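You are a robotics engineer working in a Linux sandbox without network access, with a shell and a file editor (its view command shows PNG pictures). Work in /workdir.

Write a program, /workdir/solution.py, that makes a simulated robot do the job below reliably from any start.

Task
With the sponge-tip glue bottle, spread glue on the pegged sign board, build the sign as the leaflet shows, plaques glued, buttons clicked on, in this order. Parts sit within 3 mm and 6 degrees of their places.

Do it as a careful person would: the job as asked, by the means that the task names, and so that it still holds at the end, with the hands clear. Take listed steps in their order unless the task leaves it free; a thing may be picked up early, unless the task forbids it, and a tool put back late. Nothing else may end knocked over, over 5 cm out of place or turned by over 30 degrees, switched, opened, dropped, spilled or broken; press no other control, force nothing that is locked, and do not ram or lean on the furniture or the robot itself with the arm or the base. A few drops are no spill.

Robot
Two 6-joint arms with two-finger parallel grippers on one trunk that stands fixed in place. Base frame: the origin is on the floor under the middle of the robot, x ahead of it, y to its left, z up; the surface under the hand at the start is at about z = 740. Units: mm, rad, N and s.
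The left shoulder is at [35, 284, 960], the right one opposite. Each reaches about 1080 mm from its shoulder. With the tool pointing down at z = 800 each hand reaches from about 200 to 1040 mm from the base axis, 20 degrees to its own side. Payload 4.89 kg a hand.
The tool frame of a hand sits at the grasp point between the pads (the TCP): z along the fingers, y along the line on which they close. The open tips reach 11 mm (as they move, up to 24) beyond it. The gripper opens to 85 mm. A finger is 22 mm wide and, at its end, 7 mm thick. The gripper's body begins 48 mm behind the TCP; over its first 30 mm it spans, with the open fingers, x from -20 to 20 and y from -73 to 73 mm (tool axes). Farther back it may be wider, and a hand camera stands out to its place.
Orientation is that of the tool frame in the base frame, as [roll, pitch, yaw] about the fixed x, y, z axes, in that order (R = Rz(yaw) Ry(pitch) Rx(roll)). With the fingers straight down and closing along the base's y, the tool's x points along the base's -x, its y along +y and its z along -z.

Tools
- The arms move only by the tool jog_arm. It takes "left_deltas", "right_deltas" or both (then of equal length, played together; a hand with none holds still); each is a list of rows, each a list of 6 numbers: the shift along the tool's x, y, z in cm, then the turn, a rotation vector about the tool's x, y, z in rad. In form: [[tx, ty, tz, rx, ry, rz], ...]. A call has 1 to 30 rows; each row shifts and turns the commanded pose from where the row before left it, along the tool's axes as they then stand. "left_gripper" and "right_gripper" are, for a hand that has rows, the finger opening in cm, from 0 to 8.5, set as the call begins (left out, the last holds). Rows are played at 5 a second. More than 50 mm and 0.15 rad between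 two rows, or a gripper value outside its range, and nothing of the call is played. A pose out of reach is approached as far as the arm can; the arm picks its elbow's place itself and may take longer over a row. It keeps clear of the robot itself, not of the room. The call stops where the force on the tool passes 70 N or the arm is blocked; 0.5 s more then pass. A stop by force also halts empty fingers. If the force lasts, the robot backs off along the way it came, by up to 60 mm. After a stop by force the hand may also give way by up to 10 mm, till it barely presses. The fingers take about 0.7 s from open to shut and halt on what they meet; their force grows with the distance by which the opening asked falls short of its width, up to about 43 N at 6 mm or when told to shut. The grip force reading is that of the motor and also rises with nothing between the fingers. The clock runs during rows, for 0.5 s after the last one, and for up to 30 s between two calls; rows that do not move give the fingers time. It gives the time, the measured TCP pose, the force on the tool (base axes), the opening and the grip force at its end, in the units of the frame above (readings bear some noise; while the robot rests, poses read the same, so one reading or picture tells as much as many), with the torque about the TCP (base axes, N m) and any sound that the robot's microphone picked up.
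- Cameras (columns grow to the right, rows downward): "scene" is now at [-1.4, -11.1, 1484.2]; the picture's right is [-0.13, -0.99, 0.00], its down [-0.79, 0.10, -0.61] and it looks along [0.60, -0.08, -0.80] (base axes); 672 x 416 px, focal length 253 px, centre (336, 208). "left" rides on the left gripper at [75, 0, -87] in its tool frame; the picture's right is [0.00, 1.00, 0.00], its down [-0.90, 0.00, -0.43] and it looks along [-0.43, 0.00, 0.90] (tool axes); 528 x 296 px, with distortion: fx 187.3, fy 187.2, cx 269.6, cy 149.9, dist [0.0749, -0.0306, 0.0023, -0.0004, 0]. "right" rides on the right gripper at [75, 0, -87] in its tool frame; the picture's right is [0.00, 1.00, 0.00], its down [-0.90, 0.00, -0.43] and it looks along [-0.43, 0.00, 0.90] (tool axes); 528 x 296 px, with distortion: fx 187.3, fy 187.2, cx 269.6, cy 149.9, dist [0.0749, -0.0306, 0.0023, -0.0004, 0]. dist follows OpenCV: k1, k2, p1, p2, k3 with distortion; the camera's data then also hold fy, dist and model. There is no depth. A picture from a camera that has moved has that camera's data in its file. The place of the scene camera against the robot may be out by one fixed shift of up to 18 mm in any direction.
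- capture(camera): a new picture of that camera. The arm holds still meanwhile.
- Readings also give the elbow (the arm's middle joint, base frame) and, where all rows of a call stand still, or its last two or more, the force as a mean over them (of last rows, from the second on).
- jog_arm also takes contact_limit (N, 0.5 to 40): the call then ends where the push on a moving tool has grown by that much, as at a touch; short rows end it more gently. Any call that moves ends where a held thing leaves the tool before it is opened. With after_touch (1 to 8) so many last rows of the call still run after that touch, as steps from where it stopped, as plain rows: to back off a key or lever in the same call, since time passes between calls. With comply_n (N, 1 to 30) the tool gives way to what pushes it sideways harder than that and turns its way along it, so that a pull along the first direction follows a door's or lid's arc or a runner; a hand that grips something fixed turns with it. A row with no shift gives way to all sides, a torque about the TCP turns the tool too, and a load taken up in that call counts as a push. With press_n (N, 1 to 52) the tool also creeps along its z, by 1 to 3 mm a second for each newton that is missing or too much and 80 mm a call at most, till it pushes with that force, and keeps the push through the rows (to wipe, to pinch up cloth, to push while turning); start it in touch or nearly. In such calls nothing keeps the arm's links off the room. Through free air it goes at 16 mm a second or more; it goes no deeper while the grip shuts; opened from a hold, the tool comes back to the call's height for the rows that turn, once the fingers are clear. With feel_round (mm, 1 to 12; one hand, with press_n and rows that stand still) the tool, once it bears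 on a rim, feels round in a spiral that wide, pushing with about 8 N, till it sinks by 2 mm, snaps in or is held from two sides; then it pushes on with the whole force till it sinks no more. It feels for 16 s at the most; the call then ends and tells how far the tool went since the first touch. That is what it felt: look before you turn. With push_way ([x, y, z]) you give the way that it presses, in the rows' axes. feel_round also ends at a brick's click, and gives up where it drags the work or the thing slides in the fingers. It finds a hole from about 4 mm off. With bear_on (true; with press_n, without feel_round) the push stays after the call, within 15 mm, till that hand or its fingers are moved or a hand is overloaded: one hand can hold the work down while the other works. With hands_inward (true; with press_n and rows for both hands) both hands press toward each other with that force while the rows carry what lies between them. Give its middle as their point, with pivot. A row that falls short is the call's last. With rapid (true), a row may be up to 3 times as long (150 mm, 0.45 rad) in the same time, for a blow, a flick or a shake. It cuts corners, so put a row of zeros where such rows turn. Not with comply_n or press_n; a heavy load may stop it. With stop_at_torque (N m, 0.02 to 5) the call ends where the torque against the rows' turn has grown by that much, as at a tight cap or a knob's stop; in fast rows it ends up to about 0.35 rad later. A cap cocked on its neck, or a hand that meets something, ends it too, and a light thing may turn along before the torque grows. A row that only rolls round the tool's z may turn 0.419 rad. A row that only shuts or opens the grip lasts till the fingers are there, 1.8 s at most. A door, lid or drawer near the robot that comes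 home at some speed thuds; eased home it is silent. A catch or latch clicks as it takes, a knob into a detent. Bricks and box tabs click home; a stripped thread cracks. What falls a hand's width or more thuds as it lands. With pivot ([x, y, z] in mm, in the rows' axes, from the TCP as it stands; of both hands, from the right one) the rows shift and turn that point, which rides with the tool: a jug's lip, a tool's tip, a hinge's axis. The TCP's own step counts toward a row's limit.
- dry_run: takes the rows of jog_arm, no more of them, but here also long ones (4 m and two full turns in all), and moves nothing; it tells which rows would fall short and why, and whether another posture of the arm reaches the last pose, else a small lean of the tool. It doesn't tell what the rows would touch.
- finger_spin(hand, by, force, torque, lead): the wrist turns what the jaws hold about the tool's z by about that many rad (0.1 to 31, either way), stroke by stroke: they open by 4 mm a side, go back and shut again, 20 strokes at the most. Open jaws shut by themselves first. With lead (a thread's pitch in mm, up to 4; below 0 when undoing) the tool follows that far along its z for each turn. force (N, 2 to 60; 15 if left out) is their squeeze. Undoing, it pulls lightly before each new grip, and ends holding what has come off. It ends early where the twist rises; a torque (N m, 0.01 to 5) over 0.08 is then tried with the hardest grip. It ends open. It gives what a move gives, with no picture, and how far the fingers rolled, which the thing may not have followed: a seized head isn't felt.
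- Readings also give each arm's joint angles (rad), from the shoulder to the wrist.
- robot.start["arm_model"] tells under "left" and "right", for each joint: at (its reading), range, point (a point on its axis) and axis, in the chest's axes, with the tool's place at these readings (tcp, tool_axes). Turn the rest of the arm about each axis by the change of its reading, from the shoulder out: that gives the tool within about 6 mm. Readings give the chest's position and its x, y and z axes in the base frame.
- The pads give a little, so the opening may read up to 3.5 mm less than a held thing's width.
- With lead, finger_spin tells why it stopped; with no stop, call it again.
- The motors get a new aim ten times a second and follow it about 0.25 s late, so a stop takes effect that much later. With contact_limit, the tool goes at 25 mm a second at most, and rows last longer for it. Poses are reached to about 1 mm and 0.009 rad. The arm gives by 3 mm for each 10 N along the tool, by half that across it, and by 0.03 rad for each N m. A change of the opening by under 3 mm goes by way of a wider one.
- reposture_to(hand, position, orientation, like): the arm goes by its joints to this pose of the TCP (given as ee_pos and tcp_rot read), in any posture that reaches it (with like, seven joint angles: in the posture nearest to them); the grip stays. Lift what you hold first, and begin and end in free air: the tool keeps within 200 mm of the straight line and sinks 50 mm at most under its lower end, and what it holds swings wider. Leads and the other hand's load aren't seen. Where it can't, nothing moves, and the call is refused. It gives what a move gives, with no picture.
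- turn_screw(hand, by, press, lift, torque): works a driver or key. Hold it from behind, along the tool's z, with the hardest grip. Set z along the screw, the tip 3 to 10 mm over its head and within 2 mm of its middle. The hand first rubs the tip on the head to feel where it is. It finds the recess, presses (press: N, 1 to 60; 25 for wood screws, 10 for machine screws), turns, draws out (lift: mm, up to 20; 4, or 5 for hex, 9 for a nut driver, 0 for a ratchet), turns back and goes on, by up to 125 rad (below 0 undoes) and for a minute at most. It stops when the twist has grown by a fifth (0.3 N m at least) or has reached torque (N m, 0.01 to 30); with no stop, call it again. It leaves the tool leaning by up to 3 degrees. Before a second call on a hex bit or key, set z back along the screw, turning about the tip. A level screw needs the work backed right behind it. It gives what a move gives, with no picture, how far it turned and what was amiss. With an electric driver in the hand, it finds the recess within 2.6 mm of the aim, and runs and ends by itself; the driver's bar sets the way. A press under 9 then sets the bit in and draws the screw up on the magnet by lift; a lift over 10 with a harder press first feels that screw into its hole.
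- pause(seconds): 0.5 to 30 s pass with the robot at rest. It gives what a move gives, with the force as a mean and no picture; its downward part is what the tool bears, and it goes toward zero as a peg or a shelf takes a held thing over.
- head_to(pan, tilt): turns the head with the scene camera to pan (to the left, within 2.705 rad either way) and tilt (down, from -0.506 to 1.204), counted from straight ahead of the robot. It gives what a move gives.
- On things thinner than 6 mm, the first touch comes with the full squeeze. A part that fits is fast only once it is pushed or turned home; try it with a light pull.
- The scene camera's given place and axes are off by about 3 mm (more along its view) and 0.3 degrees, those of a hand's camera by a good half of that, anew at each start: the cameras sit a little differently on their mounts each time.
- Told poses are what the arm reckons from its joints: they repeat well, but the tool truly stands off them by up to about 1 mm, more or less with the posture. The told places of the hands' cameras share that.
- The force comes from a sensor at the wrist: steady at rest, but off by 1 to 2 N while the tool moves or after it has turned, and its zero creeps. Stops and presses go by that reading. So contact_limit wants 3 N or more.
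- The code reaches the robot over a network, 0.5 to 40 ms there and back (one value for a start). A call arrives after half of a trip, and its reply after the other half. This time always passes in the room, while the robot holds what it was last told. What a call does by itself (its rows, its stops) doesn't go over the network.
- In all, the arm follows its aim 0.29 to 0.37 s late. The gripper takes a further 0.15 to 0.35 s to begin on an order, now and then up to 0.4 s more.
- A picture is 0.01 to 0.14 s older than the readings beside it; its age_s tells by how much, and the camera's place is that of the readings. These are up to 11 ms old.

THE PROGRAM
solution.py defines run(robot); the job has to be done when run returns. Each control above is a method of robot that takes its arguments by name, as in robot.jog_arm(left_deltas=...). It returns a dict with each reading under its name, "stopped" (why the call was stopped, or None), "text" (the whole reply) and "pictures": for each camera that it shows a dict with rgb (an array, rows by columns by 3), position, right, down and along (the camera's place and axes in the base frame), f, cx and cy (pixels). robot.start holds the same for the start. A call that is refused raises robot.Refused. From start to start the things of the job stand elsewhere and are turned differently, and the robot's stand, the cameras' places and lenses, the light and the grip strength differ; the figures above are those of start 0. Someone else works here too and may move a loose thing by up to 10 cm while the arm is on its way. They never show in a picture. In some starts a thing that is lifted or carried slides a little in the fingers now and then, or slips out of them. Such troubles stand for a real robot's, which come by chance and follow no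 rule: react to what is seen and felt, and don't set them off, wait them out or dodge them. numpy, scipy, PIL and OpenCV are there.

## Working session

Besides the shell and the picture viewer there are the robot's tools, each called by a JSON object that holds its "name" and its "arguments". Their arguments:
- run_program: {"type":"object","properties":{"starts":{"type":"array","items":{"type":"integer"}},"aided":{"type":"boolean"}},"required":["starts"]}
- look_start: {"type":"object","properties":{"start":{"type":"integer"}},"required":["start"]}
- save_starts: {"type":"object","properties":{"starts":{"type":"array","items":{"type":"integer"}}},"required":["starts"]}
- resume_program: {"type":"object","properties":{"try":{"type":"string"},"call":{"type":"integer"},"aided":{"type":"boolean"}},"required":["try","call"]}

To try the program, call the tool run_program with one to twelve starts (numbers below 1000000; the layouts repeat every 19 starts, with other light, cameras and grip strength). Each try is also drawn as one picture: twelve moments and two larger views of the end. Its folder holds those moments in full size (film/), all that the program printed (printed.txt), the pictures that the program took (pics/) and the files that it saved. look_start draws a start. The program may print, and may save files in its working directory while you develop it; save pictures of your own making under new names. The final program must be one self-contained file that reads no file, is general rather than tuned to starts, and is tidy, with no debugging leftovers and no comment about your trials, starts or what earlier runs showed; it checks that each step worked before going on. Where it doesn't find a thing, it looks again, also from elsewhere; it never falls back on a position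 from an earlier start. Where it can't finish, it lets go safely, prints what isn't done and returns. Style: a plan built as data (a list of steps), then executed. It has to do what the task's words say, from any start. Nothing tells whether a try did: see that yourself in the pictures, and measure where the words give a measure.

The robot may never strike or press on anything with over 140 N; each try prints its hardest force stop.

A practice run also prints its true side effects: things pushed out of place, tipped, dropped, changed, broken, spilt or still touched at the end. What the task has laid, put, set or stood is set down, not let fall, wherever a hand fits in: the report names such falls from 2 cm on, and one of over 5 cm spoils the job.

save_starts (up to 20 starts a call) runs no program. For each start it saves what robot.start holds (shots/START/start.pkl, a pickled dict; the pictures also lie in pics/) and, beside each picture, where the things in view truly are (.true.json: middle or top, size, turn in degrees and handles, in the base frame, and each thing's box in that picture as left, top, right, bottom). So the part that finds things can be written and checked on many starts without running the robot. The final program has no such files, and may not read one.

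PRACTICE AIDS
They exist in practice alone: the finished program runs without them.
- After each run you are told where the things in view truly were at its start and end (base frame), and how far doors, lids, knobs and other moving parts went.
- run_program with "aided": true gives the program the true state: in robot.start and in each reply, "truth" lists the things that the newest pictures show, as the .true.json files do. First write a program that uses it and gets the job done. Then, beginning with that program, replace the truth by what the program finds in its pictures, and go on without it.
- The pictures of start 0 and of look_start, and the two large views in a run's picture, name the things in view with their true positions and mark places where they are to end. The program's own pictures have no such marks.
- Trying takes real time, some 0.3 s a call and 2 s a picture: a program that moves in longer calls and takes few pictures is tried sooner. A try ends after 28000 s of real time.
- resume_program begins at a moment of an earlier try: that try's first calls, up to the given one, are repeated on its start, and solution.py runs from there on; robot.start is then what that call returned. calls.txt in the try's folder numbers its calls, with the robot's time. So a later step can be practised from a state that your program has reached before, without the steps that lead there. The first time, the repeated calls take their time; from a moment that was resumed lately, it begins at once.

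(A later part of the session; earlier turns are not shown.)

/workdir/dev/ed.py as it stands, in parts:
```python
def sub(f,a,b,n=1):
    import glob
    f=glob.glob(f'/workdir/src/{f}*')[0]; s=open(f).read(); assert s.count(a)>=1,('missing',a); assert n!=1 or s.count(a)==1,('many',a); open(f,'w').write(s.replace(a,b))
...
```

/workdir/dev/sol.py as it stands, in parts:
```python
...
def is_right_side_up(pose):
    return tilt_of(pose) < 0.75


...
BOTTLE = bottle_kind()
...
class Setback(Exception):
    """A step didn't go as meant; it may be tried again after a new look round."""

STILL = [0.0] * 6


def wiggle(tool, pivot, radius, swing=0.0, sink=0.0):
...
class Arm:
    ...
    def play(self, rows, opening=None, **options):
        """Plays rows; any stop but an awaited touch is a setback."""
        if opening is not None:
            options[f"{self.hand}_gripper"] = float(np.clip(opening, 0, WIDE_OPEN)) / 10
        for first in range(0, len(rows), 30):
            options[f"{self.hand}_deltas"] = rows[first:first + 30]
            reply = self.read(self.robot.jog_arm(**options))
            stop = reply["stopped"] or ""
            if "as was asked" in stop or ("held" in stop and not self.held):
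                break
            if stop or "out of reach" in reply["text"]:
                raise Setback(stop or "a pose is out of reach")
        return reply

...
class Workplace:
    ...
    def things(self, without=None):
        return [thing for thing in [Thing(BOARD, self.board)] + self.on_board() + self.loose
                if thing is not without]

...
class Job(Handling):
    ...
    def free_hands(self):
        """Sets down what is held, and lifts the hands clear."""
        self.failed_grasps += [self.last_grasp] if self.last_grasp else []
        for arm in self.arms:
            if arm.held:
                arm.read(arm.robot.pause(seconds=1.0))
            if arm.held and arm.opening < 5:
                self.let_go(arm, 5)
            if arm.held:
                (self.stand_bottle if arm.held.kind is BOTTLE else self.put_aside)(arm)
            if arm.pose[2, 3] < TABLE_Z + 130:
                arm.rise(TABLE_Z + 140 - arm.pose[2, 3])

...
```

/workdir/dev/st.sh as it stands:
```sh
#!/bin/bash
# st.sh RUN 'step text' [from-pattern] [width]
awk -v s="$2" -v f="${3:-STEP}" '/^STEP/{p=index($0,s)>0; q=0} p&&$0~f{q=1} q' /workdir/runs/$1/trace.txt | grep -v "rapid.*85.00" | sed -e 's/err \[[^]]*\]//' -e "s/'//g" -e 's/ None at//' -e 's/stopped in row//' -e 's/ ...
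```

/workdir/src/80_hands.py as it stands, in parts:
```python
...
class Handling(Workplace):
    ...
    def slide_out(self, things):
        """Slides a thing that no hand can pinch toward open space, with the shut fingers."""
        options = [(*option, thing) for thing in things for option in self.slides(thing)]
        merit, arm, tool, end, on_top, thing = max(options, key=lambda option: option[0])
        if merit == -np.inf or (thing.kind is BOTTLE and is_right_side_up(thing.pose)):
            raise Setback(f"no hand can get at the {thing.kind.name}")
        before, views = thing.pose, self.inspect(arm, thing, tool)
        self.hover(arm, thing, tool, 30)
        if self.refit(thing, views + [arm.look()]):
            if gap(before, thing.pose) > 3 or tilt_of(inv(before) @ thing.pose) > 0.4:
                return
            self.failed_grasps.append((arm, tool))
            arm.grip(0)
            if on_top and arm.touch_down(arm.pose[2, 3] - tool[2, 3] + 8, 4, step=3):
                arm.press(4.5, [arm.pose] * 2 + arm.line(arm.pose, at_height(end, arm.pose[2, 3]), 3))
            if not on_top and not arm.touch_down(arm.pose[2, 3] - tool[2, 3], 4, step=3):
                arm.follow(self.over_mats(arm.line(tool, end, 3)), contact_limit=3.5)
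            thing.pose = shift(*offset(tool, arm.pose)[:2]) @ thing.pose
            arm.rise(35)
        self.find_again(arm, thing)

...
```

```bash
cd /workdir && dev/st.sh 022_start57 'snowflake 2' '' 200 | head -50; cat src/40_kinds.py
```

```text
STEP put on snowflake 2 of 2
 choose right [ 720.04 -155.55 750.36] merit 7.55 hold [ 0. 0. 21.04] w 30 tilt 23.20 room 8.16
 refit snowflake [66, 67] True [0.69 0.73 0.51 0.73 0.51 0.76] col 1.00 moved [ -1.28 0.28 0.37 -23.34 13.69 -18.98] z 750.74 tilt 24.55 24.55
 choose right [ 718.76 -155.27 750.74] merit 7.42 hold [ 0. 0. 21.04] w 30 tilt 24.55 room 7.17
 . 387.40 r 8 {rapid: True} 37.17 at [ 719.05 -146.85 797.56] F [5.0, 1.5, 4.3] w 37.40 
 refit snowflake [66, 67, 68] True [0.67 0.65 0.56 0.65 0.56 0.65] col 1.00 moved [ 0.13 -0.16 -0.76 20.78 -18.32 5.92] z 749.98 tilt 23.34 23.34
 . 389.40 r 6 {} [ 719.55 -147.15 792.66] F [4.8, 1.6, 4.5] w 37.40 settle x1
 . 391.30 r 6 {contact_limit: 6} [ 719.25 -147.05 769.96] F [0.3, 0.1, 0.1] w 37.40 
 . 392.70 r 1 {} 0 at [ 719.35 -147.05 769.96] F [-0.2, 0.0, 0.3] w 28.90 
 . 393.70 r 2 {} [ 719.25 -147.15 779.26] F [-0.4, -0.1, -0.5] w 28.90 
 . 396.90 r 12 {rapid: True} [542.45 -37.65 804.86] F [-4.5, -1.7, -4.4] w 28.90 
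 load snowflake 69 [0.81 0.81] change [ 0.08 -0.22 -0. -0.02 -0.23 -8. ] loose [ -0.22 -0.21 0.34 -2.14 -17.89 -9.94]
 board 69 0.67 0.54 [-0.41 0.12 -6.75]
 . 404.80 r 6 {} [542.65 -37.55 792.86] F [-4.4, -1.4, -4.3] w 28.90 settle x6
 . 406.60 r 6 {contact_limit: 5} [543.05 -37.45 785.26] F [0.0, -0.1, 0.1] w 28.90 
 . 407.90 r 3 {contact_limit: 6} [543.05 -37.95 786.06] F [-1.8, -1.9, 6.2] w 0.00 3 : TOUCH 
 . 412.00 r 17 {press_n: 7} [543.05 -37.65 786.06] F [-2.2, -1.5, 8.3] w 0.00 
 . 413.80 r 6 {press_n: 8} [543.05 -37.65 786.06] F [-2.3, -1.5, 8.1] w 0.00 
 . 415.30 r 1 {} 6.00 at [542.95 -37.75 786.46] F [-0.5, -0.1, 0.5] w 5.90 
 . 416.50 r 3 {} [542.25 -37.75 818.56] F [-0.1, 0.2, -0.6] w 5.90 
 DO tamp
 choose left [543.01 -37.53 758.7 ] merit 3.78 hold [ 0. 0. 29.29] w 14 tilt 0.00 room 6.19
 . 419.90 r 13 {rapid: True} [ 479.65 -362.65 1290.96] F [-0.2, 0.2, -0.7] w 5.90 
 . 423.40 l 14 {rapid: True} 14 at [542.08 -37.92 825.75] F [2.1, -0.6, -0.7] w 14.40 
 . 425.20 l 6 {} [543.48 -37.02 817.95] F [2.7, -1.0, -0.9] w 14.40 settle x1
 . 428.40 l 13 {contact_limit: 5} [543.88 -37.22 787.85] F [-0.6, -0.2, 1.1] w 14.40 13 : TOUCH 
 . 430.20 l 6 {press_n: 12.0} [544.08 -37.22 787.75] F [-3.1, 1.7, 11.8] w 14.80 
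 . 431.40 l 3 {} [543.98 -36.92 817.55] F [0.0, 0.5, -0.1] w 14.40 
TRUTH surprise 70 pegged sign board [589. -30. 761.] -92.00 0
TRUTH surprise 70 gingham plaque [496. -26. 758.] 88.00 0
TRUTH surprise 70 gingham plaque [589. -31. 758.] -92.00 1
TRUTH surprise 70 gingham plaque [683. -34. 758.] 87.00 0
TRUTH surprise 70 gold snowflake [636. -31. 759.] -93.00 0
SETBACK the board has moved view 70 [0.67 0.33 0.37] [mount, check_seat, follow_board]
 . 433.20 l 5 {} [543.68 -37.22 879.85] F [0.5, 0.0, -0.5] w 14.40 
 . 448.40 l 10 {rapid: True} [ 476.98 364.68 1287.65] F [5.6, -0.4, -2.7] w 85.10 
SURVEY 71 89 board [591.23 -28.58 753.7 ] leaf [ 810.1 -131.33 739.12] 0.75 long rail 0.68; long rail 0.64; short rail 0.77; short rail 0.68; red H 0.86; red H 0.85; red O 0.84; red O 0.80; green H 0.
 DO tamp
 choose left [544.27 -26.58 758.7 ] merit 3.78 hold [ 0. 0. 29.29] w 14 tilt 0.00 room 6.19
 . 492.30 r 10 {rapid: True} [ 479.15 -363.75 1288.96] F [-0.1, -0.2, -0.5] w 85.10 
 . 495.60 l 13 {rapid: True} 14 at [544.28 -25.42 825.25] F [-0.2, 0.7, 0.0] w 14.10 
 . 497.50 l 6 {} [544.38 -26.62 817.75] F [-0.3, 0.0, -0.3] w 14.10 settle x1
 . 500.60 l 13 {contact_limit: 5} [544.48 -26.82 787.85] F [1.0, 1.1, 1.0] w 14.10 13 : TOUCH 
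 . 502.40 l 6 {press_n: 12.0} [544.48 -26.82 787.75] F [-2.0, 2.9, 11.8] w 14.10 
 . 503.60 l 3 {} [543.98 -26.72 817.65] F [0.0, -0.1, 0.0] w 14.10 
 board 89 0.72 0.74 [-0.19 0.09 0.85]
 seat snowflake [0.49 0.86] by touch [ 0.19 -0.05 0. ]
# ---------------------------------------------------------------------------------------------
# The things of the kit. A part's frame is at its middle, with the board's axes once it is on.
# The board's frame is in the middle of its face: x to the sign's right, y to its top.
# ---------------------------------------------------------------------------------------------

BOARD_HEIGHT = 13.7
ROWS = (94.0, 0.0, -94.0)
ROW_PEGS = (-42.25, -11.75, 11.75, 42.25)
PEGS = ([(x, y, 2.5, 19.7) for x in ROW_PEGS for y in ROWS]     # x, y, radius, height
        + [(0, y, 2.5, 9.7) for y in (47, -47)]
        + [(x, y, 3.0, 20.0) for x in (40, -40) for y in (147, -147)]
        + [(x, y, 3.0, 28.0) for x in (72, -72) for y in (143, -143)])


@dataclass(eq=False)
class Kind:
    name: str
    cue: str
    shape: Shape
    count: int = 1
    folds: int = 2          # in how many turns about z it looks the same; 0 if it is round
    grips: tuple = ()       # ways to pinch it: (x, y, turn of the pads' line from y, width)
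    depths: tuple = ()      # how far below its top the fingertips may go, the best first
    attitudes: list = None  # ways in which it may lie, over the ground at the origin
    probes: list = None     # (point, cue, weight) to seek it by, if not by its outline
    pale: float = 0.0       # how far clear edges make up for a colour that hardly shows
    faint: float = 0.0      # how far a whole outline in its colour makes up for weak edges
    detail: float = 7.0     # how far off a guess may be before its edges get mixed up
    lookalikes: object = None   # gives, for a pose, others in which it looks much the same
    mouths: tuple = ()          # poses of the openings of its holes, z pointing out
    cloud: np.ndarray = None    # points that stand for it as an obstacle

    def __post_init__(self):
        points = self.shape.edges["at"]
        self.half = np.abs(points).max(0)
        if self.cloud is None:
            self.cloud = points[np.unique(np.rint(points / 3.5), axis=0, return_index=True)[1]]
        if self.attitudes is None:
            steps = int(norm(self.half[:2]) * 2 * PI / self.folds / 4) + 2 if self.folds else 1
            self.attitudes = [shift(z=-points[:, 2].min()) @ turn(z=angle) for angle in
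                              np.arange(steps) * 2 * PI / max(self.folds, 1) / steps]

    def turns(self):
        """The turns that leave it looking the same."""
        folds = self.folds or 12
        return [turn(z=2 * PI * i / folds) for i in range(folds)]


def holes(places, radius):
    return [rounded_box(2 * radius, 2 * radius, radius, place, 5) for place in places]


def board_shape():
    pegs = [lathe([(0, 0), (radius, 0), (radius, height - 1.9), (radius - 0.87, height), (0, height)],
                  sharp=(3,), facets=16, spacing=3).placed(shift(x, y))
            for x, y, radius, height in PEGS]
    plank = prism(rounded_box(159.4, 309.6), BOARD_HEIGHT, spacing=4).untinted()
    return join(pegs + [plank.placed(shift(z=-BOARD_HEIGHT / 2))])


def plaque_shape():
    """A drilled plate with the borders of the gingham checks on its paper side."""
    shape = prism(rounded_box(116, 58), 8, holes([(x, 0) for x in ROW_PEGS], 2.9)).untinted()
    lines = np.r_[-57, -45.5 + 12.5 * np.arange(9)], np.r_[-28, -21 + 12.5 * np.arange(4), 28]
    for axis, across in enumerate(np.eye(3)[:2]):
        along, others = np.eye(3)[1 - axis], lines[1 - axis]
        for i, line in enumerate(lines[axis][1:-1]):
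            for start, end in zip(others + 1.5, others[1:] - 1.5):
                at, length = spaced(start * along, end * along, 3)
                shape += Shape(edge_samples(at + line * across + 4 * UP, along, UP, UP, length,
                                            across if i % 2 else -across, painted=True))
    return shape


def snowflake_shape():
    side = np.array([(8.44, 2.16), (11.96, 4.61), (15.0, 1.1)])
    arm = np.vstack([side * (1, -1), side[::-1], (5.28, 3.05)])
    outline = np.vstack([arm @ turn(z=i * PI / 3)[:2, :2].T for i in range(6)])
    return prism(outline, 10, holes([(0, 0)], 2.7), spacing=1.5)


def letter_kind(letter, colour, count):
    drilled = holes([(-15.25, 0), (15.25, 0)], 2.75)
    if letter == "H":
        half = np.array([(21.9, -23.9), (21.9, 23.9), (8.5, 23.9), (8.5, 5.5), (-8.5, 5.5), (-8.5, 23.9)])
        shape, grips = prism(np.vstack([half, -half]), 12, drilled), [(12, 0, 0, 48)]
    else:
        shape = prism(rounded_box(43.8, 47.8, 17), 12, [rounded_box(17, 25, 7.2)] + drilled)
        grips = [(0, 0, 0, 48)]
    return Kind(f"{colour} {letter}", colour, shape, count, grips=(*grips, (0, 0, PI / 2, 44)),
                depths=(8, 5.5), lookalikes=lambda pose: [pose @ shift(x) for x in (30.5, -30.5)])


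def rail_kind(name, length, hole, yaw, grips):
    """Its long edges say little about where it lies, so they count for less than ends and holes."""
    shape = prism(rounded_box(length, 16), 20, holes([(-hole, 0), (hole, 0)], 3.25), spacing=2.5)
    shape.edges["length"][np.abs(shape.edges["along"][:, 0]) > 0.999] *= 60 / length
    along = turn(z=yaw)[:3, 0]

    def lookalikes(pose):
        on_side = max((pose @ turn(*(roll * along)) for roll in (PI / 2, -PI / 2)), key=lambda lie: lie[2, 2])
        return [on_side] + [pose @ shift(*(by * along)) for by in (12, -12, 26, -26)]

    return Kind(name, "walnut", shape.placed(turn(z=yaw)), 2, depths=(12, 6),
                grips=tuple((*(at * along[:2]), yaw, 16) for at in grips),
                mouths=tuple(shift(*(at * along)) @ turn(flip) @ shift(z=10)
                             for at in (hole, -hole) for flip in (0, PI)), lookalikes=lookalikes)


def tipped(height, tilt, ways):
    """Attitudes tipped over by an angle in so many directions."""
    return [shift(z=height) @ turn(z=2 * PI * i / ways) @ turn(y=tilt) for i in range(ways)]


def ring(radius, z, cue, weight):
    return [((radius * np.cos(angle), radius * np.sin(angle), z), cue, weight)
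            for angle in np.arange(10) * PI / 5]


def bottle_kind():
    """The bottle's z runs from the sponge to its other end."""
    profile = [(0, -49), (9.7, -49), (9.7, -45.8), (12, -45.5), (12, -38), (16.6, -27.3),
               (16.6, 24), (16.6, 35), (16.6, 46), (13.3, 49), (0, 49)]
    probes = ring(16, 29.5, "label", 0.1) + ring(12, -42, "label", 0.05)
    probes += [((0, 0, z), cue, weight) for z in (-20, 45, 49)
               for cue, weight in (("white", 0.04), ("label", -0.3))]
    attitudes = tipped(49, 0, 1)
    for tilt in (0.6, 0.9, 1.2, PI / 2):
        attitudes += tipped(49 * np.cos(tilt) + 16.6 * np.sin(tilt) ** 4, tilt, 24)
    return Kind("glue bottle", "label", lathe(profile, bands=[(-45.5, -38), (24, 35)], spacing=3),
                folds=0, attitudes=attitudes, probes=probes, pale=0.8)


def leaflet_kind():
    """A sheet on a sloping stand, with the two dark pictures of the finished sign."""
    slope = turn(PI / 3)
    shape = prism(rounded_box(420, 297), 1, spacing=8).placed(shift(y=156, z=-0.6)).untinted()
    for picture in ([(82.5, 17.5), (118, 17.5), (118, 85.6), (82.5, 85.6)],
                    [(-136, 32.5), (-94.4, 19), (-65.6, 83), (-106, 94)]):
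        for start, end in zip(picture, np.roll(picture, -1, 0)):
            (at, length), along = spaced([*start, 0], [*end, 0], 3), unit([*(end - start), 0])
            shape += Shape(edge_samples(at, along, UP, UP, length, np.cross(along, UP), painted=True))
    face = apply(slope, list(itertools.product(range(-212, 213, 8), range(4, 310, 8), [1])))
    return Kind("leaflet", "ink", shape.placed(slope), folds=1, cloud=face, detail=12,
                attitudes=[turn(z=angle - PI / 2) for angle in np.arange(-0.4, 0.4, 0.03)])


def mat_kind(length, width):
    """The face of one of the two mats that most of the kit lies on."""
    face = itertools.product(*(np.linspace(-size / 2, size / 2, size // 3) for size in (length, width)), [0])
    return Kind("mat", "mat", prism(rounded_box(length, width), 0.2, spacing=6), detail=12,
                cloud=np.array(list(face)), attitudes=[turn(z=angle) for angle in (-0.06, 0, 0.06)])


LEAFLET = leaflet_kind()
MATS = mat_kind(290, 290), mat_kind(330, 270)     # on the left and on the right
BOARD = Kind("board", "dowel", board_shape())
PLAQUE = Kind("plaque", "checks", plaque_shape(), 3, depths=(6, 4.5), detail=5,
              grips=tuple((x, 0, 0, 58) for x in (15, 0, 30)), attitudes=tipped(4, 0, 72),
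              lookalikes=lambda pose: [pose @ shift(-3.5, -4.5) @ turn(z=PI)] + [
                  pose @ shift(x, y) for x, y in ((25, 0), (-25, 0), (0, 25), (0, -25))])
SNOWFLAKE = Kind("snowflake", "gold", snowflake_shape(), 2, folds=6, depths=(7.5, 5),
                 grips=((0, 0, PI / 2, 30),), detail=3, attitudes=tipped(5, 0, 1),
                 probes=ring(6, 2, "gold", 0.02) + ring(11, 2, "gold", 0.1) + ring(20, 2, "gold", -0.1),
                 lookalikes=lambda pose: [pose @ turn(z=step * PI / 12) for step in (-1, 1, 2)])
RED_H, GREEN_H = letter_kind("H", "red", 2), letter_kind("H", "green", 1)
RED_O, GREEN_O = letter_kind("O", "red", 2), letter_kind("O", "green", 1)
SHORT_RAIL = rail_kind("short rail", 126, 40, 0, (0, 22, 45))
LONG_RAIL = rail_kind("long rail", 310, 143, PI / 2, (52, 40, 0, 85))
RAILS = SHORT_RAIL, LONG_RAIL
BUTTON = Kind("button", "gold",
              lathe([(0, -7), (8, -7), (8, 2.7), (6.9, 5.2), (3.8, 7), (0, 7)], facets=32, spacing=1.6),
              4, folds=0, grips=tuple((x, 0, 0, 16) for x in (0, 5.5, -5.5)), depths=(11.5, 9),
              mouths=(turn(PI) @ shift(z=7),), faint=0.15,
              lookalikes=lambda pose: [shift(*place_of(pose)) @ attitude for attitude in
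                                       tipped(0, 0, 1) + tipped(-2, PI, 1) + tipped(0, PI / 2, 12)])
BOTTLE = bottle_kind()
CUP = Kind("bottle stand", "teal",
           lathe([(18, -16), (20.5, -16), (20.5, 16), (18, 16), (18, -15.9)],
                 sharp=(2, 3), facets=36, spacing=4), folds=0)
LOOSE_KINDS = (LONG_RAIL, SHORT_RAIL, PLAQUE, RED_H, RED_O, GREEN_H, GREEN_O, CUP, BOTTLE,
               SNOWFLAKE, BUTTON)


@dataclass(eq=False)
class Thing:
    kind: Kind
    pose: np.ndarray
    score: float = 1.0

    def cloud(self):
        return apply(self.pose, self.kind.cloud)

    def overlaps(self, other):
        """Whether a good share of either one lies within the other's bounds, not just on top of it."""
        if gap(self.pose, other.pose) > norm(self.kind.half) + norm(other.kind.half):
            return False
        limit = 0.12 if self.kind in RAILS and other.kind in RAILS else 0.45
        return any((np.abs(apply(inv(a.pose) @ b.pose, b.kind.cloud * (0.8, 0.8, 0.2)))
                    < a.kind.half + (0.5, 0.5, 2.5)).all(1).mean() > limit
                   for a, b in ((self, other), (other, self)))
```

```bash
cd /workdir && cp -r src dev/src_v5 && python3 - <<'E'
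import sys; sys.path.insert(0,'dev')
from ed import *
sub('60','''            stop = reply["stopped"] or ""
            if "as was asked" in stop''','''            stop = reply["stopped"] or ""
            if self.held and self.opening < EMPTY:
                raise Setback(f"the {self.held.kind.name} has left the fingers")
            if "as was asked" in stop''')
sub('60','STILL = [0.0] * 6\n','STILL = [0.0] * 6\nEMPTY = 5.0     # fingers that are shut to less than this hold nothing\n')
sub('90','arm.opening < 5:','arm.opening < EMPTY:')
sub('80','''        merit, arm, tool, end, on_top, thing = max(options, key=lambda option: option[0])
        if merit == -np.inf or (thing.kind is BOTTLE and is_right_side_up(thing.pose)):
            raise Setback(f"no hand can get at the {thing.kind.name}")
''','''        options = [option for option in options if option[0] > -np.inf]
        if not options or (things[0].kind is BOTTLE and is_right_side_up(things[0].pose)):
            raise Setback(f"no hand can get at the {things[0].kind.name}")
        _, arm, tool, end, on_top, thing = max(options, key=lambda option: option[0])
''')
E
grep -n cKDTree src/*.py; ./build.sh dev/hooks.py dev/hooks2.py; cat src/30_view.py src/50_search.py
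```

```text
src/00_head.py:14:from scipy.spatial import cKDTree
# ---------------------------------------------------------------------------------------------
# Pictures
# ---------------------------------------------------------------------------------------------

def ramp(values, zero, one):
    return np.clip((values - zero) / (one - zero), 0, 1)


def sample(image, pixels, how=cv2.INTER_LINEAR):
    """The image's values at an array (rows, columns, 2) of pixel positions."""
    return cv2.remap(image, pixels.astype(np.float32), None, how, borderMode=cv2.BORDER_REPLICATE)


class View:
    """A white-balanced picture with its camera. A hand's view also knows where its gripper is."""

    def __init__(self, picture, mount=np.eye(4), tool=None, opening=None):
        self.told = shift(*picture["position"])
        self.told[:3, :3] = Rotation.from_matrix(
            np.array([picture["right"], picture["down"], picture["along"]]).T).as_matrix()
        self.mount = mount
        self.focal = np.array([picture["f"], picture.get("fy", picture["f"])])
        self.centre = np.array([picture["cx"], picture["cy"]]) - 0.5
        self.dist = np.array(picture.get("dist", np.zeros(5)), float)
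        image = cv2.GaussianBlur(np.asarray(picture["rgb"], np.float32), (0, 0), 0.7)
        peak = image.max(2)
        grey = (image.min(2) > 0.83 * peak) & (peak > 0.55 * np.percentile(peak, 97))
        self.image = image / np.median(image[grey] if grey.any() else peak.reshape(-1, 1), 0)
        self.clear = np.zeros(peak.shape, np.float32)
        self.clear[3:-3, 3:-3] = 1
        self.cues = {}
        if tool is not None:
            for pose, half in gripper_boxes(opening)[:-2]:
                self.cover(apply(tool @ pose, CORNERS * half))

    @property
    def camera(self):
        return self.told @ self.mount

    def to_pixels(self, points):
        """Projects points given in the camera's frame; those outside the lens land far away."""
        depth = np.maximum(points[..., 2], 1.0)
        x, y = points[..., 0] / depth, points[..., 1] / depth
        k1, k2, p1, p2, k3 = self.dist
        r2 = np.minimum(x * x + y * y, 3.0)
        radial = 1 + r2 * (k1 + r2 * (k2 + r2 * k3))
        skew = np.clip(2 * (p1 * y + p2 * x), -0.1, 0.1)
        return np.stack([x * (radial + skew) + p2 * r2, y * (radial + skew) + p1 * r2],
                        -1) * self.focal + self.centre

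    def project(self, points):
        return self.to_pixels(apply(inv(self.camera), points))

    def cover(self, points, mask=None):
        """Marks the hull of the points as hiding whatever lies behind it."""
        mask = self.clear if mask is None else mask
        pixels = self.project(points)
        if np.abs(pixels).max() < 3000:
            hull = cv2.convexHull(np.int32(pixels))
            cv2.fillConvexPoly(mask, hull, 0)
            cv2.polylines(mask, [hull], True, 0, 5)

    def cue(self, name):
        """How much each pixel looks like a material, from 0 to 1."""
        if name not in self.cues:
            red, green, blue = np.moveaxis(self.image + 0.04, 2, 0)
            self.cues[name] = CUES[name](np.log(red / green), np.log(green / blue),
                                         self.image.mean(2) + 0.005).astype(np.float32)
        return self.cues[name]


# Materials by redness (log red/green), yellowness (log green/blue) and brightness.
CUES = {
    "red": lambda r, y, light: ramp(r - y, 0.2, 0.7),
    "green": lambda r, y, light: ramp(r, 0.0, -0.25) * ramp(y + 0.2 * r, -0.02, 0.08),
    "teal": lambda r, y, light: ramp(r, -0.05, -0.35) * ramp(y + 0.2 * r, 0.14, 0.06),
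    "label": lambda r, y, light: ramp(r, -0.03, -0.2) * ramp(y + 0.2 * r, 0.1, 0.04),
    "gold": lambda r, y, light: ramp(y, 0.3, 0.48) * ramp(y - r, 0.1, 0.22) * ramp(r, 0.0, 0.12),
    "walnut": lambda r, y, light: (ramp(r, 0.08, 0.18) * ramp(r - y, -0.07, -0.01)
                                   * ramp(r - y, 0.4, 0.2) * ramp(light, 0.8, 0.6)),
    "mat": lambda r, y, light: ramp(np.hypot(r - 0.2, y - 0.3), 0.12, 0.06),
    "dowel": lambda r, y, light: ramp(cv2.morphologyEx(r + y, cv2.MORPH_TOPHAT, np.ones((19, 19))),
                                      0.05, 0.35),
    "ink": lambda r, y, light: ramp(light, 0.85, 0.45),
    "checks": lambda r, y, light: (np.tanh(7 * np.log(light / cv2.GaussianBlur(light, (0, 0), 7)))
                                   * ramp(np.hypot(r, y), 0.4, 0.25) * 0.8),
    "white": lambda r, y, light: ramp(np.hypot(r, y), 0.2, 0.1) * ramp(light, 0.45, 0.7),
}


class Sighting:
    """The edges of a shape as one view should show them, and their matches in that view."""

    def __init__(self, view, shape, pose, cue, behind=()):
        """With a cue, only the borders of that colour are used. behind lists (shape, pose) pairs
        of things that may hide some of the edges."""
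        eye = apply(inv(pose), place_of(view.camera))
        edges, bounding = shape.seen_from(eye)
        edges = edges[bounding] if cue else edges
        self.view, self.cue, self.full_length = view, cue, 1e-9
        if len(edges):
            pixels, _, scale, stretch = self.lay(edges, inv(view.camera) @ pose)
            keep = sample(view.clear, pixels[None])[0] > 0.99
            for other, where in behind:
                keep[keep] = ~other.hides(apply(inv(where) @ pose, edges["at"][keep]),
                                          apply(inv(where), place_of(view.camera)),
                                          np.arange(3.0, 110, 4))
            share = np.minimum(edges["length"] * stretch / 2.5, 1.5)
            self.full_length += share.sum()
            wall = edges["wall"] * scale * (edges["face2"] * unit(eye - edges["at"])).sum(1)
            trust = np.where((wall > 0.3) & (wall < 3) & (cue is None), 0.1, 1.0)
            edges, share, trust = edges[keep], share[keep], trust[keep]
        else:
            share = trust = np.zeros(0)
        self.edges, self.share, self.trust = edges, share, trust

    def lay(self, edges, in_camera):
        """Pixels, outward normals, pixels per mm, and pixels per mm along each edge."""
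        rotation = in_camera[:3, :3].T
        points = apply(in_camera, edges["at"])
        pixels = self.view.to_pixels(points)
        along = self.view.to_pixels(points + edges["along"] @ rotation) - pixels
        out = self.view.to_pixels(points + edges["out"] @ rotation) - pixels
        normals = unit(along[:, ::-1] * (1, -1))
        normals *= np.sign((normals * out).sum(1))[:, None]
        return pixels, normals, self.view.focal[0] / np.maximum(points[:, 2], 1), norm(along, axis=1)

    def match(self, in_camera, reach):
        """Seeks each edge within reach pixels along its normal."""
        pixels, self.normals, _, _ = self.lay(self.edges, in_camera)
        half = 2 if self.cue else 1
        count = int(np.ceil(2 * reach)) + 1
        steps = np.arange(-count - half, count + half + 1) * 0.5
        line = pixels[:, None] + steps[:, None] * self.normals[:, None]
        side = 0.7 * (self.normals[:, ::-1] * (1, -1))[:, None]
        image = self.view.cue(self.cue) if self.cue else self.view.image
        profile = sum(sample(image, line + s * side, cv2.INTER_CUBIC) for s in (-1, 1)) / 2
        step = profile[:, :-2 * half] - profile[:, 2 * half:]
        step, steps = step if self.cue else norm(step, axis=2), steps[half + 1:-half - 1]
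        before, here, after = step[:, :-2], step[:, 1:-1], step[:, 2:]
        peaks = np.where((here >= before) & (here > after), np.maximum(here, 0), 0)
        appeal = np.minimum(peaks, 0.8) if self.cue else np.sqrt(peaks)
        best = np.arange(len(pixels)), (appeal * np.exp(-0.7 * (steps / reach) ** 2)).argmax(1)
        bend = np.minimum(before[best] - 2 * here[best] + after[best], -1e-6)
        found = steps[best[1]] + np.clip(0.25 * (before[best] - after[best]) / bend, -0.3, 0.3)
        self.targets = pixels + found[:, None] * self.normals
        self.strength = ramp(peaks[best], *((0.08, 0.4) if self.cue else (0.03, 0.12)))
        self.weights = self.strength * self.share * self.trust

    def misses(self, in_camera):
        pixels = self.view.to_pixels(apply(in_camera, self.edges["at"]))
        return ((pixels - self.targets) * self.normals).sum(1)

    def agreement(self, in_camera):
        """The length of edge that the picture bears out, the weighted misses, and their weight."""
        misses = np.abs(self.misses(in_camera))
        close = ramp(misses, *((1.8, 0.8) if self.cue else (1.0, 0.4)))
        return np.array([(self.strength * self.share) @ close, self.weights @ np.minimum(misses, 1),
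                         self.weights.sum()])


def adjust(sightings, in_cameras, spread, reaches, start=None):
    """Robust least squares: finds the numbers for which in_cameras(numbers), the shape's pose in
    each camera, lays the edges on the pictures. spread is how far each number may be from zero."""
    spread = np.asarray(spread, float)
    numbers = np.zeros(len(spread)) if start is None else start

    def misses(at):
        return np.concatenate([s.misses(pose) for s, pose in zip(sightings, in_cameras(at))])

    for reach in reaches if sightings else ():
        for sighting, pose in zip(sightings, in_cameras(numbers)):
            sighting.match(pose, reach)
        weights = np.concatenate([s.weights for s in sightings]) / (0.3 + 0.25 * reach) ** 2
        miss = misses(numbers)
        slopes = np.array([misses(numbers + 1e-3 * row) - miss for row in np.diag(spread)]).T / 1e-3
        change = np.zeros(len(spread))
        for tolerance in reach * np.array([1.0, 0.5, 0.3, 0.25]):
            weighted = slopes.T * (weights / (1 + ((miss + slopes @ change) / tolerance) ** 2))
            change = -np.linalg.solve(weighted @ slopes + np.eye(len(spread)),
                                      weighted @ miss + numbers / spread)
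        numbers = numbers + change * spread
    return numbers


@dataclass
class Fit:
    pose: np.ndarray
    score: float    # the share of the edges in view that the pictures bear out
    seen: float     # how much of the shape the views show together, 1 for one whole view
    miss: float = 0.0       # in pixels, the mean over the edges that were matched
    colour: float = 1.0     # the share of the outline that borders the right colour

    @property
    def belief(self):
        return np.sqrt(self.score * self.colour) * min(1.0, self.seen / 0.4)


def fit(views, shape, pose, spread, reaches, cue=None, behind=(), start=None):
    """Fits a shape to the views, within spread (along and about the base axes) of a pose."""
    numbers = np.zeros(6) if start is None else offset(pose, start)
    sightings = [Sighting(view, shape, nudged(pose, numbers), cue, behind) for view in views]
    sightings = [s for s in sightings if len(s.edges) > 3]
    cameras = [inv(s.view.camera) for s in sightings]

    def in_cameras(at):
        moved = nudged(pose, at)
        return [camera @ moved for camera in cameras]

    numbers = adjust(sightings, in_cameras, spread, reaches, numbers)
    support, miss, weight = np.full(3, 1e-12) + sum(
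        s.agreement(in_camera) for s, in_camera in zip(sightings, in_cameras(numbers)))
    return Fit(nudged(pose, numbers), support / (sum(s.share.sum() for s in sightings) + 1e-9),
               sum(s.share.sum() / s.full_length for s in sightings), miss / weight)


# ---------------------------------------------------------------------------------------------
# Finding things
# ---------------------------------------------------------------------------------------------

SURE = 0.55     # the belief in a fit from which no better one is sought


def relief(points, floor=TABLE_Z):
    """A map of the points' heights, to be indexed with cells."""
    heights = np.full((450, 450), floor, np.float32)
    np.maximum.at(heights, cells(points), points[:, 2])
    return heights


def cells(points):
    indices = np.clip((points[..., :2] + (0, 900)) // 4, 0, 449).astype(int)
    return indices[..., 0], indices[..., 1]


class Chart:
    """The views merged into maps of the table as seen from straight above."""
    CELL = 2.0
    BORDER = 90     # cells

    def __init__(self, views, low, high):
        self.views = views
        self.grid = np.stack(np.meshgrid(*(np.arange(a, b, self.CELL, dtype=np.float32)
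                                           for a, b in zip(low, high)), indexing="ij"), -1)
        self.blank([])

    def blank(self, things):
        """Leaves these things, and no others, out of the maps."""
        self.masks, self.layers = [view.clear.copy() for view in self.views], {}
        for thing, (view, mask) in itertools.product(things, zip(self.views, self.masks)):
            view.cover(thing.cloud(), mask)

    def layer(self, cue, z):
        """A colour cue as it looks if what shows it lies at that height."""
        if (cue, z) not in self.layers:
            size = self.grid.shape[1::-1]
            coarse = cv2.resize(self.grid, (size[0] // 3, size[1] // 3))
            points = np.dstack([coarse, np.full(coarse.shape[:2], z)])
            total, weights = np.float32(0), np.float32(0.003)
            power = 1 if cue == "label" else 6      # the label doesn't show from straight above
            for view, mask in zip(self.views, self.masks):
                nearness = (300 / norm(place_of(view.camera) - points, axis=2)) ** power
                pixels = cv2.resize(np.float32(view.project(points)), size)
                weight = sample(mask, pixels) * cv2.resize(np.float32(nearness), size)
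                total, weights = total + weight * sample(view.cue(cue), pixels), weights + weight
            self.layers[cue, z] = np.pad(total / weights, self.BORDER, "edge")
        return self.layers[cue, z]

    def seeds(self, kind, ground, count, taken=()):
        """The poses in which a kind of thing matches the maps best, for each way of lying.

        Poses that overlap one of the taken things, as that list then stands, don't count.
        """
        rows, columns = self.grid.shape[:2]
        points, cues, weights = zip(*(kind.probes or outline_probes(kind)))
        for _, attitudes in itertools.groupby(kind.attitudes, lambda pose: pose[2, 3]):
            attitudes = list(attitudes)
            scores = np.zeros((len(attitudes), rows, columns), np.float32)
            for score, attitude in zip(scores, attitudes):
                spots = np.rint(apply(attitude, points) / (self.CELL, self.CELL, 6)).astype(int)
                for (row, column, z), cue, weight in zip(spots, cues, weights):
                    layer = self.layer(cue, ground + 6 * z)[row + self.BORDER:, column + self.BORDER:]
                    score += np.float32(weight) * layer[:rows, :columns]
            best = scores.max(0)
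            peaks = np.argwhere((best >= cv2.dilate(best, np.ones((7, 7)))) & (best > 0.03))
            poses = (shift(*self.grid[row, column], ground) @ attitudes[scores[:, row, column].argmax()]
                     for row, column in sorted(peaks, key=lambda peak: -best[tuple(peak)]))
            yield from itertools.islice(
                (pose for pose in poses if not any(map(Thing(kind, pose).overlaps, taken))), count)


def outline_probes(kind, most=80):
    """Pairs of points on both sides of the colour's borders, as many facing each way."""
    edges = kind.shape.seen_from(1e5 * UP)[0]
    edges = edges[edges["tinted"] & (edges["at"][:, 2] > 0)]
    outs = unit(edges["out"] * (1, 1, 0))
    shares = np.cumsum(edges["length"] / ((outs @ outs.T) ** 2 @ edges["length"]))
    chosen = np.searchsorted(shares, shares[-1] * (np.arange(most) + 0.5) / most)
    return [(edges["at"][i] + side * min(2.5, 0.7 * kind.detail) * outs[i], kind.cue, -side / most)
            for side in (1, -1) for i in chosen]


def showing(views, kind, pose, least=0.2):
    """The nearest views in which a good part of a thing would show."""
    def share(view):
        return sample(view.clear, view.project(apply(pose, kind.cloud))[None]).mean()
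    views = sorted(views, key=lambda view: norm(place_of(view.camera) - place_of(pose)))
    return [view for view in views if share(view) > least][:3]


def identify(views, kind, pose, behind=(), lean=0.06, lift=5.0, alone=False):
    """Fits a kind of thing from a rough pose, first by its colour and then by all its edges.

    Unless the pose is to be tried alone, the kind's lookalike poses are tried too.
    """
    views = showing(views, kind, pose)
    if not views:
        return Fit(pose, 0.0, 0.0)
    reach = kind.detail * views[0].focal[0] / norm(place_of(views[0].camera) - place_of(pose))
    reaches = np.maximum(reach * np.array([1, 0.8, 0.7, 0.5, 0.3]), 1.5)

    def refined(seed):
        twist = 0.2 if kind.folds or np.sin(tilt_of(seed)) > 0.3 else 1e-3
        spread = np.array([8, 8, lift, lean, lean, twist])
        rough = fit(views, kind.shape, seed, spread / (1, 1, 2, 5, 5, 1), reaches[:2], kind.cue, behind)
        rough = fit(views, kind.shape, seed, spread, reaches[2:], kind.cue, behind, rough.pose)
        fine = fit(views, kind.shape, seed, spread, (2, 1.5, 1.2), None, behind, rough.pose)
        if kind.pale:
            fine = max(fine, fit(views, kind.shape, seed, spread, (4, 3, 2, 1.5, 1.2), None, behind),
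                       key=lambda found: found.score)
        best = fine.pose if fine.score > 0.55 * rough.score else rough.pose
        return Fit(best if kind.folds else levelled(best), fine.score + kind.faint * rough.score ** 2,
                   fine.seen, fine.miss + rough.miss, min(rough.score + kind.pale * fine.score ** 2, 1))

    def worth(found):
        return found.belief - found.miss / 2 + hole_evidence(views, kind, found.pose) / 3

    best = refined(pose)
    for _ in range(3 if kind.lookalikes and not alone and best.belief > 0.2 else 0):
        last, best = best, max([best, *map(refined, kind.lookalikes(pose))], key=worth)
        if gap(best.pose, last.pose) < 4:
            break
        pose = best.pose
    return best


def hole_evidence(views, kind, pose):
    """From -1 to 1: whether the holes that would face the cameras look darker than their rims."""
    spots = [(0, 0, 0)] + [point for point, _, _ in ring(5.5, 0, None, 0)]
    total, weights = 0.0, 0.5
    for view, mouth in itertools.product(views, kind.mouths):
        pixels = view.project(apply(pose @ mouth, spots))[None]
        light = sample(view.image, pixels)[0].mean(1) + 0.005
        facing = unit(apply(inv(pose @ mouth), place_of(view.camera)))[2]
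        weight = ramp(facing, 0.3, 0.6) * sample(view.clear, pixels).min()
        total += weight * (2 * ramp(light[0] / np.median(light[1:]), 1.0, 0.8) - 1)
        weights += weight
    return total / weights


def confirm(view, kind, pose, behind=()):
    """How well a view bears out, by edges and colour, that a thing has a pose."""
    edges, colour = (fit([view], kind.shape, pose, (0.5, 0.5, 0.3, 1e-3, 1e-3, 0.01), (2, 1.2), cue, behind)
                     for cue in (None, kind.cue if kind is not BOTTLE else None))
    return replace(edges, score=edges.score + kind.faint * colour.score ** 2, colour=colour.score)


def shows(view, kind, pose, behind=()):
    """Whether a view shows a thing at a pose, and not rather beside it."""
    there, best = confirm(view, kind, pose, behind), identify([view], kind, pose, behind)
    rival = best.belief - (0.25 if kind in RAILS else 0.12) if gap(best.pose, pose) > 3 else 0
    return there.belief > max(rival, 0.33)


def discover(chart, kind, count, known, grounds, guesses=()):
    """Up to count things of a kind that the chart's views show beside the known things.

    It tries one height of the ground after the other, and at last things that lie aslant.
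    """
    tall = [(thing.kind.shape, thing.pose) for thing in known if thing.kind in (BOTTLE, CUP)]
    others = [thing for thing in known if thing.kind is not BOARD and {kind, thing.kind} != {BOTTLE, CUP}]
    support = cv2.dilate(relief(np.vstack([UP] + [thing.cloud() for thing in known]), TABLE_Z + MAT_THICKNESS),
                         np.ones((5, 5)))
    alike = ("teal", "green") if kind is BOTTLE else (kind.cue,)
    chart.blank([thing for thing in known if thing.kind.cue in alike])
    taken, tried = list(others), []

    def best_apart(least):
        kept = []
        for thing in sorted(tried, key=lambda thing: -thing.score):
            if len(kept) < count and thing.score > least and not any(map(thing.overlaps, others + kept)):
                kept.append(thing)
        return kept

    def try_out(seeds, lean, doubt=0.0):
        for seed in seeds:
            if len(best_apart(SURE if doubt else 0.7)) == count:
                break
            found = identify(chart.views, kind, seed, tall, lean)
            thing = Thing(kind, found.pose, found.belief - doubt)
            if (thing.cloud()[:, 2] - support[cells(thing.cloud())]).min() < 12:
                tried.append(thing)
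                taken.extend([thing] if found.belief > SURE else [])

    try_out(guesses, 0.06)
    try_out(chart.seeds(kind, grounds[0], 6 + 4 * count, taken), 0.15 if kind is SNOWFLAKE else 0.06)
    for ground in grounds[1:]:
        try_out(chart.seeds(kind, ground, 6, taken), 0.15, doubt=0.03)
    for thing in best_apart(0.1) if kind.grips and kind.folds else ():
        place, level = shift(*place_of(thing.pose)), turn(z=yaw_of(thing.pose))
        try_out([place @ turn(tilt * np.cos(way), tilt * np.sin(way)) @ level for tilt in (0.45, 1.4)
                 for way in np.arange(7) * 2 * PI / 7 if thing.score < SURE], 0.25, doubt=0.08)
    return best_apart(0.3)


def calibrate(views, shape, pose):
    """Finds how a hand's camera sits on its mount, and where the board is, from several views."""
    spread = (6, 6, 3, 0.002, 0.002, 0.03, 2, 2, 4, 0.004, 0.004, 0.007)
    numbers = np.zeros(12)

    def in_cameras(at):
        return [inv(view.told @ motion(at[6:])) @ nudged(pose, at) for view in views]

    for cue, reaches in (("dowel", (8, 6, 4, 3)), (None, (2, 1.5)), (None, (1.2, 1.2))):
        sightings = [Sighting(view, shape, nudged(pose, numbers), cue) for view in views]
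        numbers = adjust(sightings, in_cameras, spread, reaches, numbers)
        for view in views:
            view.mount = motion(numbers[6:])
    return motion(numbers[6:]), nudged(pose, numbers)
```

```bash
cd /workdir && sed -i '/^from scipy.spatial import cKDTree$/d' src/00_head.py && ./build.sh dev/hooks.py dev/hooks2.py && python3 -c "
for l in (17,0,4,9,13,15,6,5): print(l,[s for s in range(100,220) if s%19==l])"
```

```text
17 [112, 131, 150, 169, 188, 207]
0 [114, 133, 152, 171, 190, 209]
4 [118, 137, 156, 175, 194, 213]
9 [104, 123, 142, 161, 180, 199, 218]
13 [108, 127, 146, 165, 184, 203]
15 [110, 129, 148, 167, 186, 205]
6 [101, 120, 139, 158, 177, 196, 215]
5 [100, 119, 138, 157, 176, 195, 214]
```

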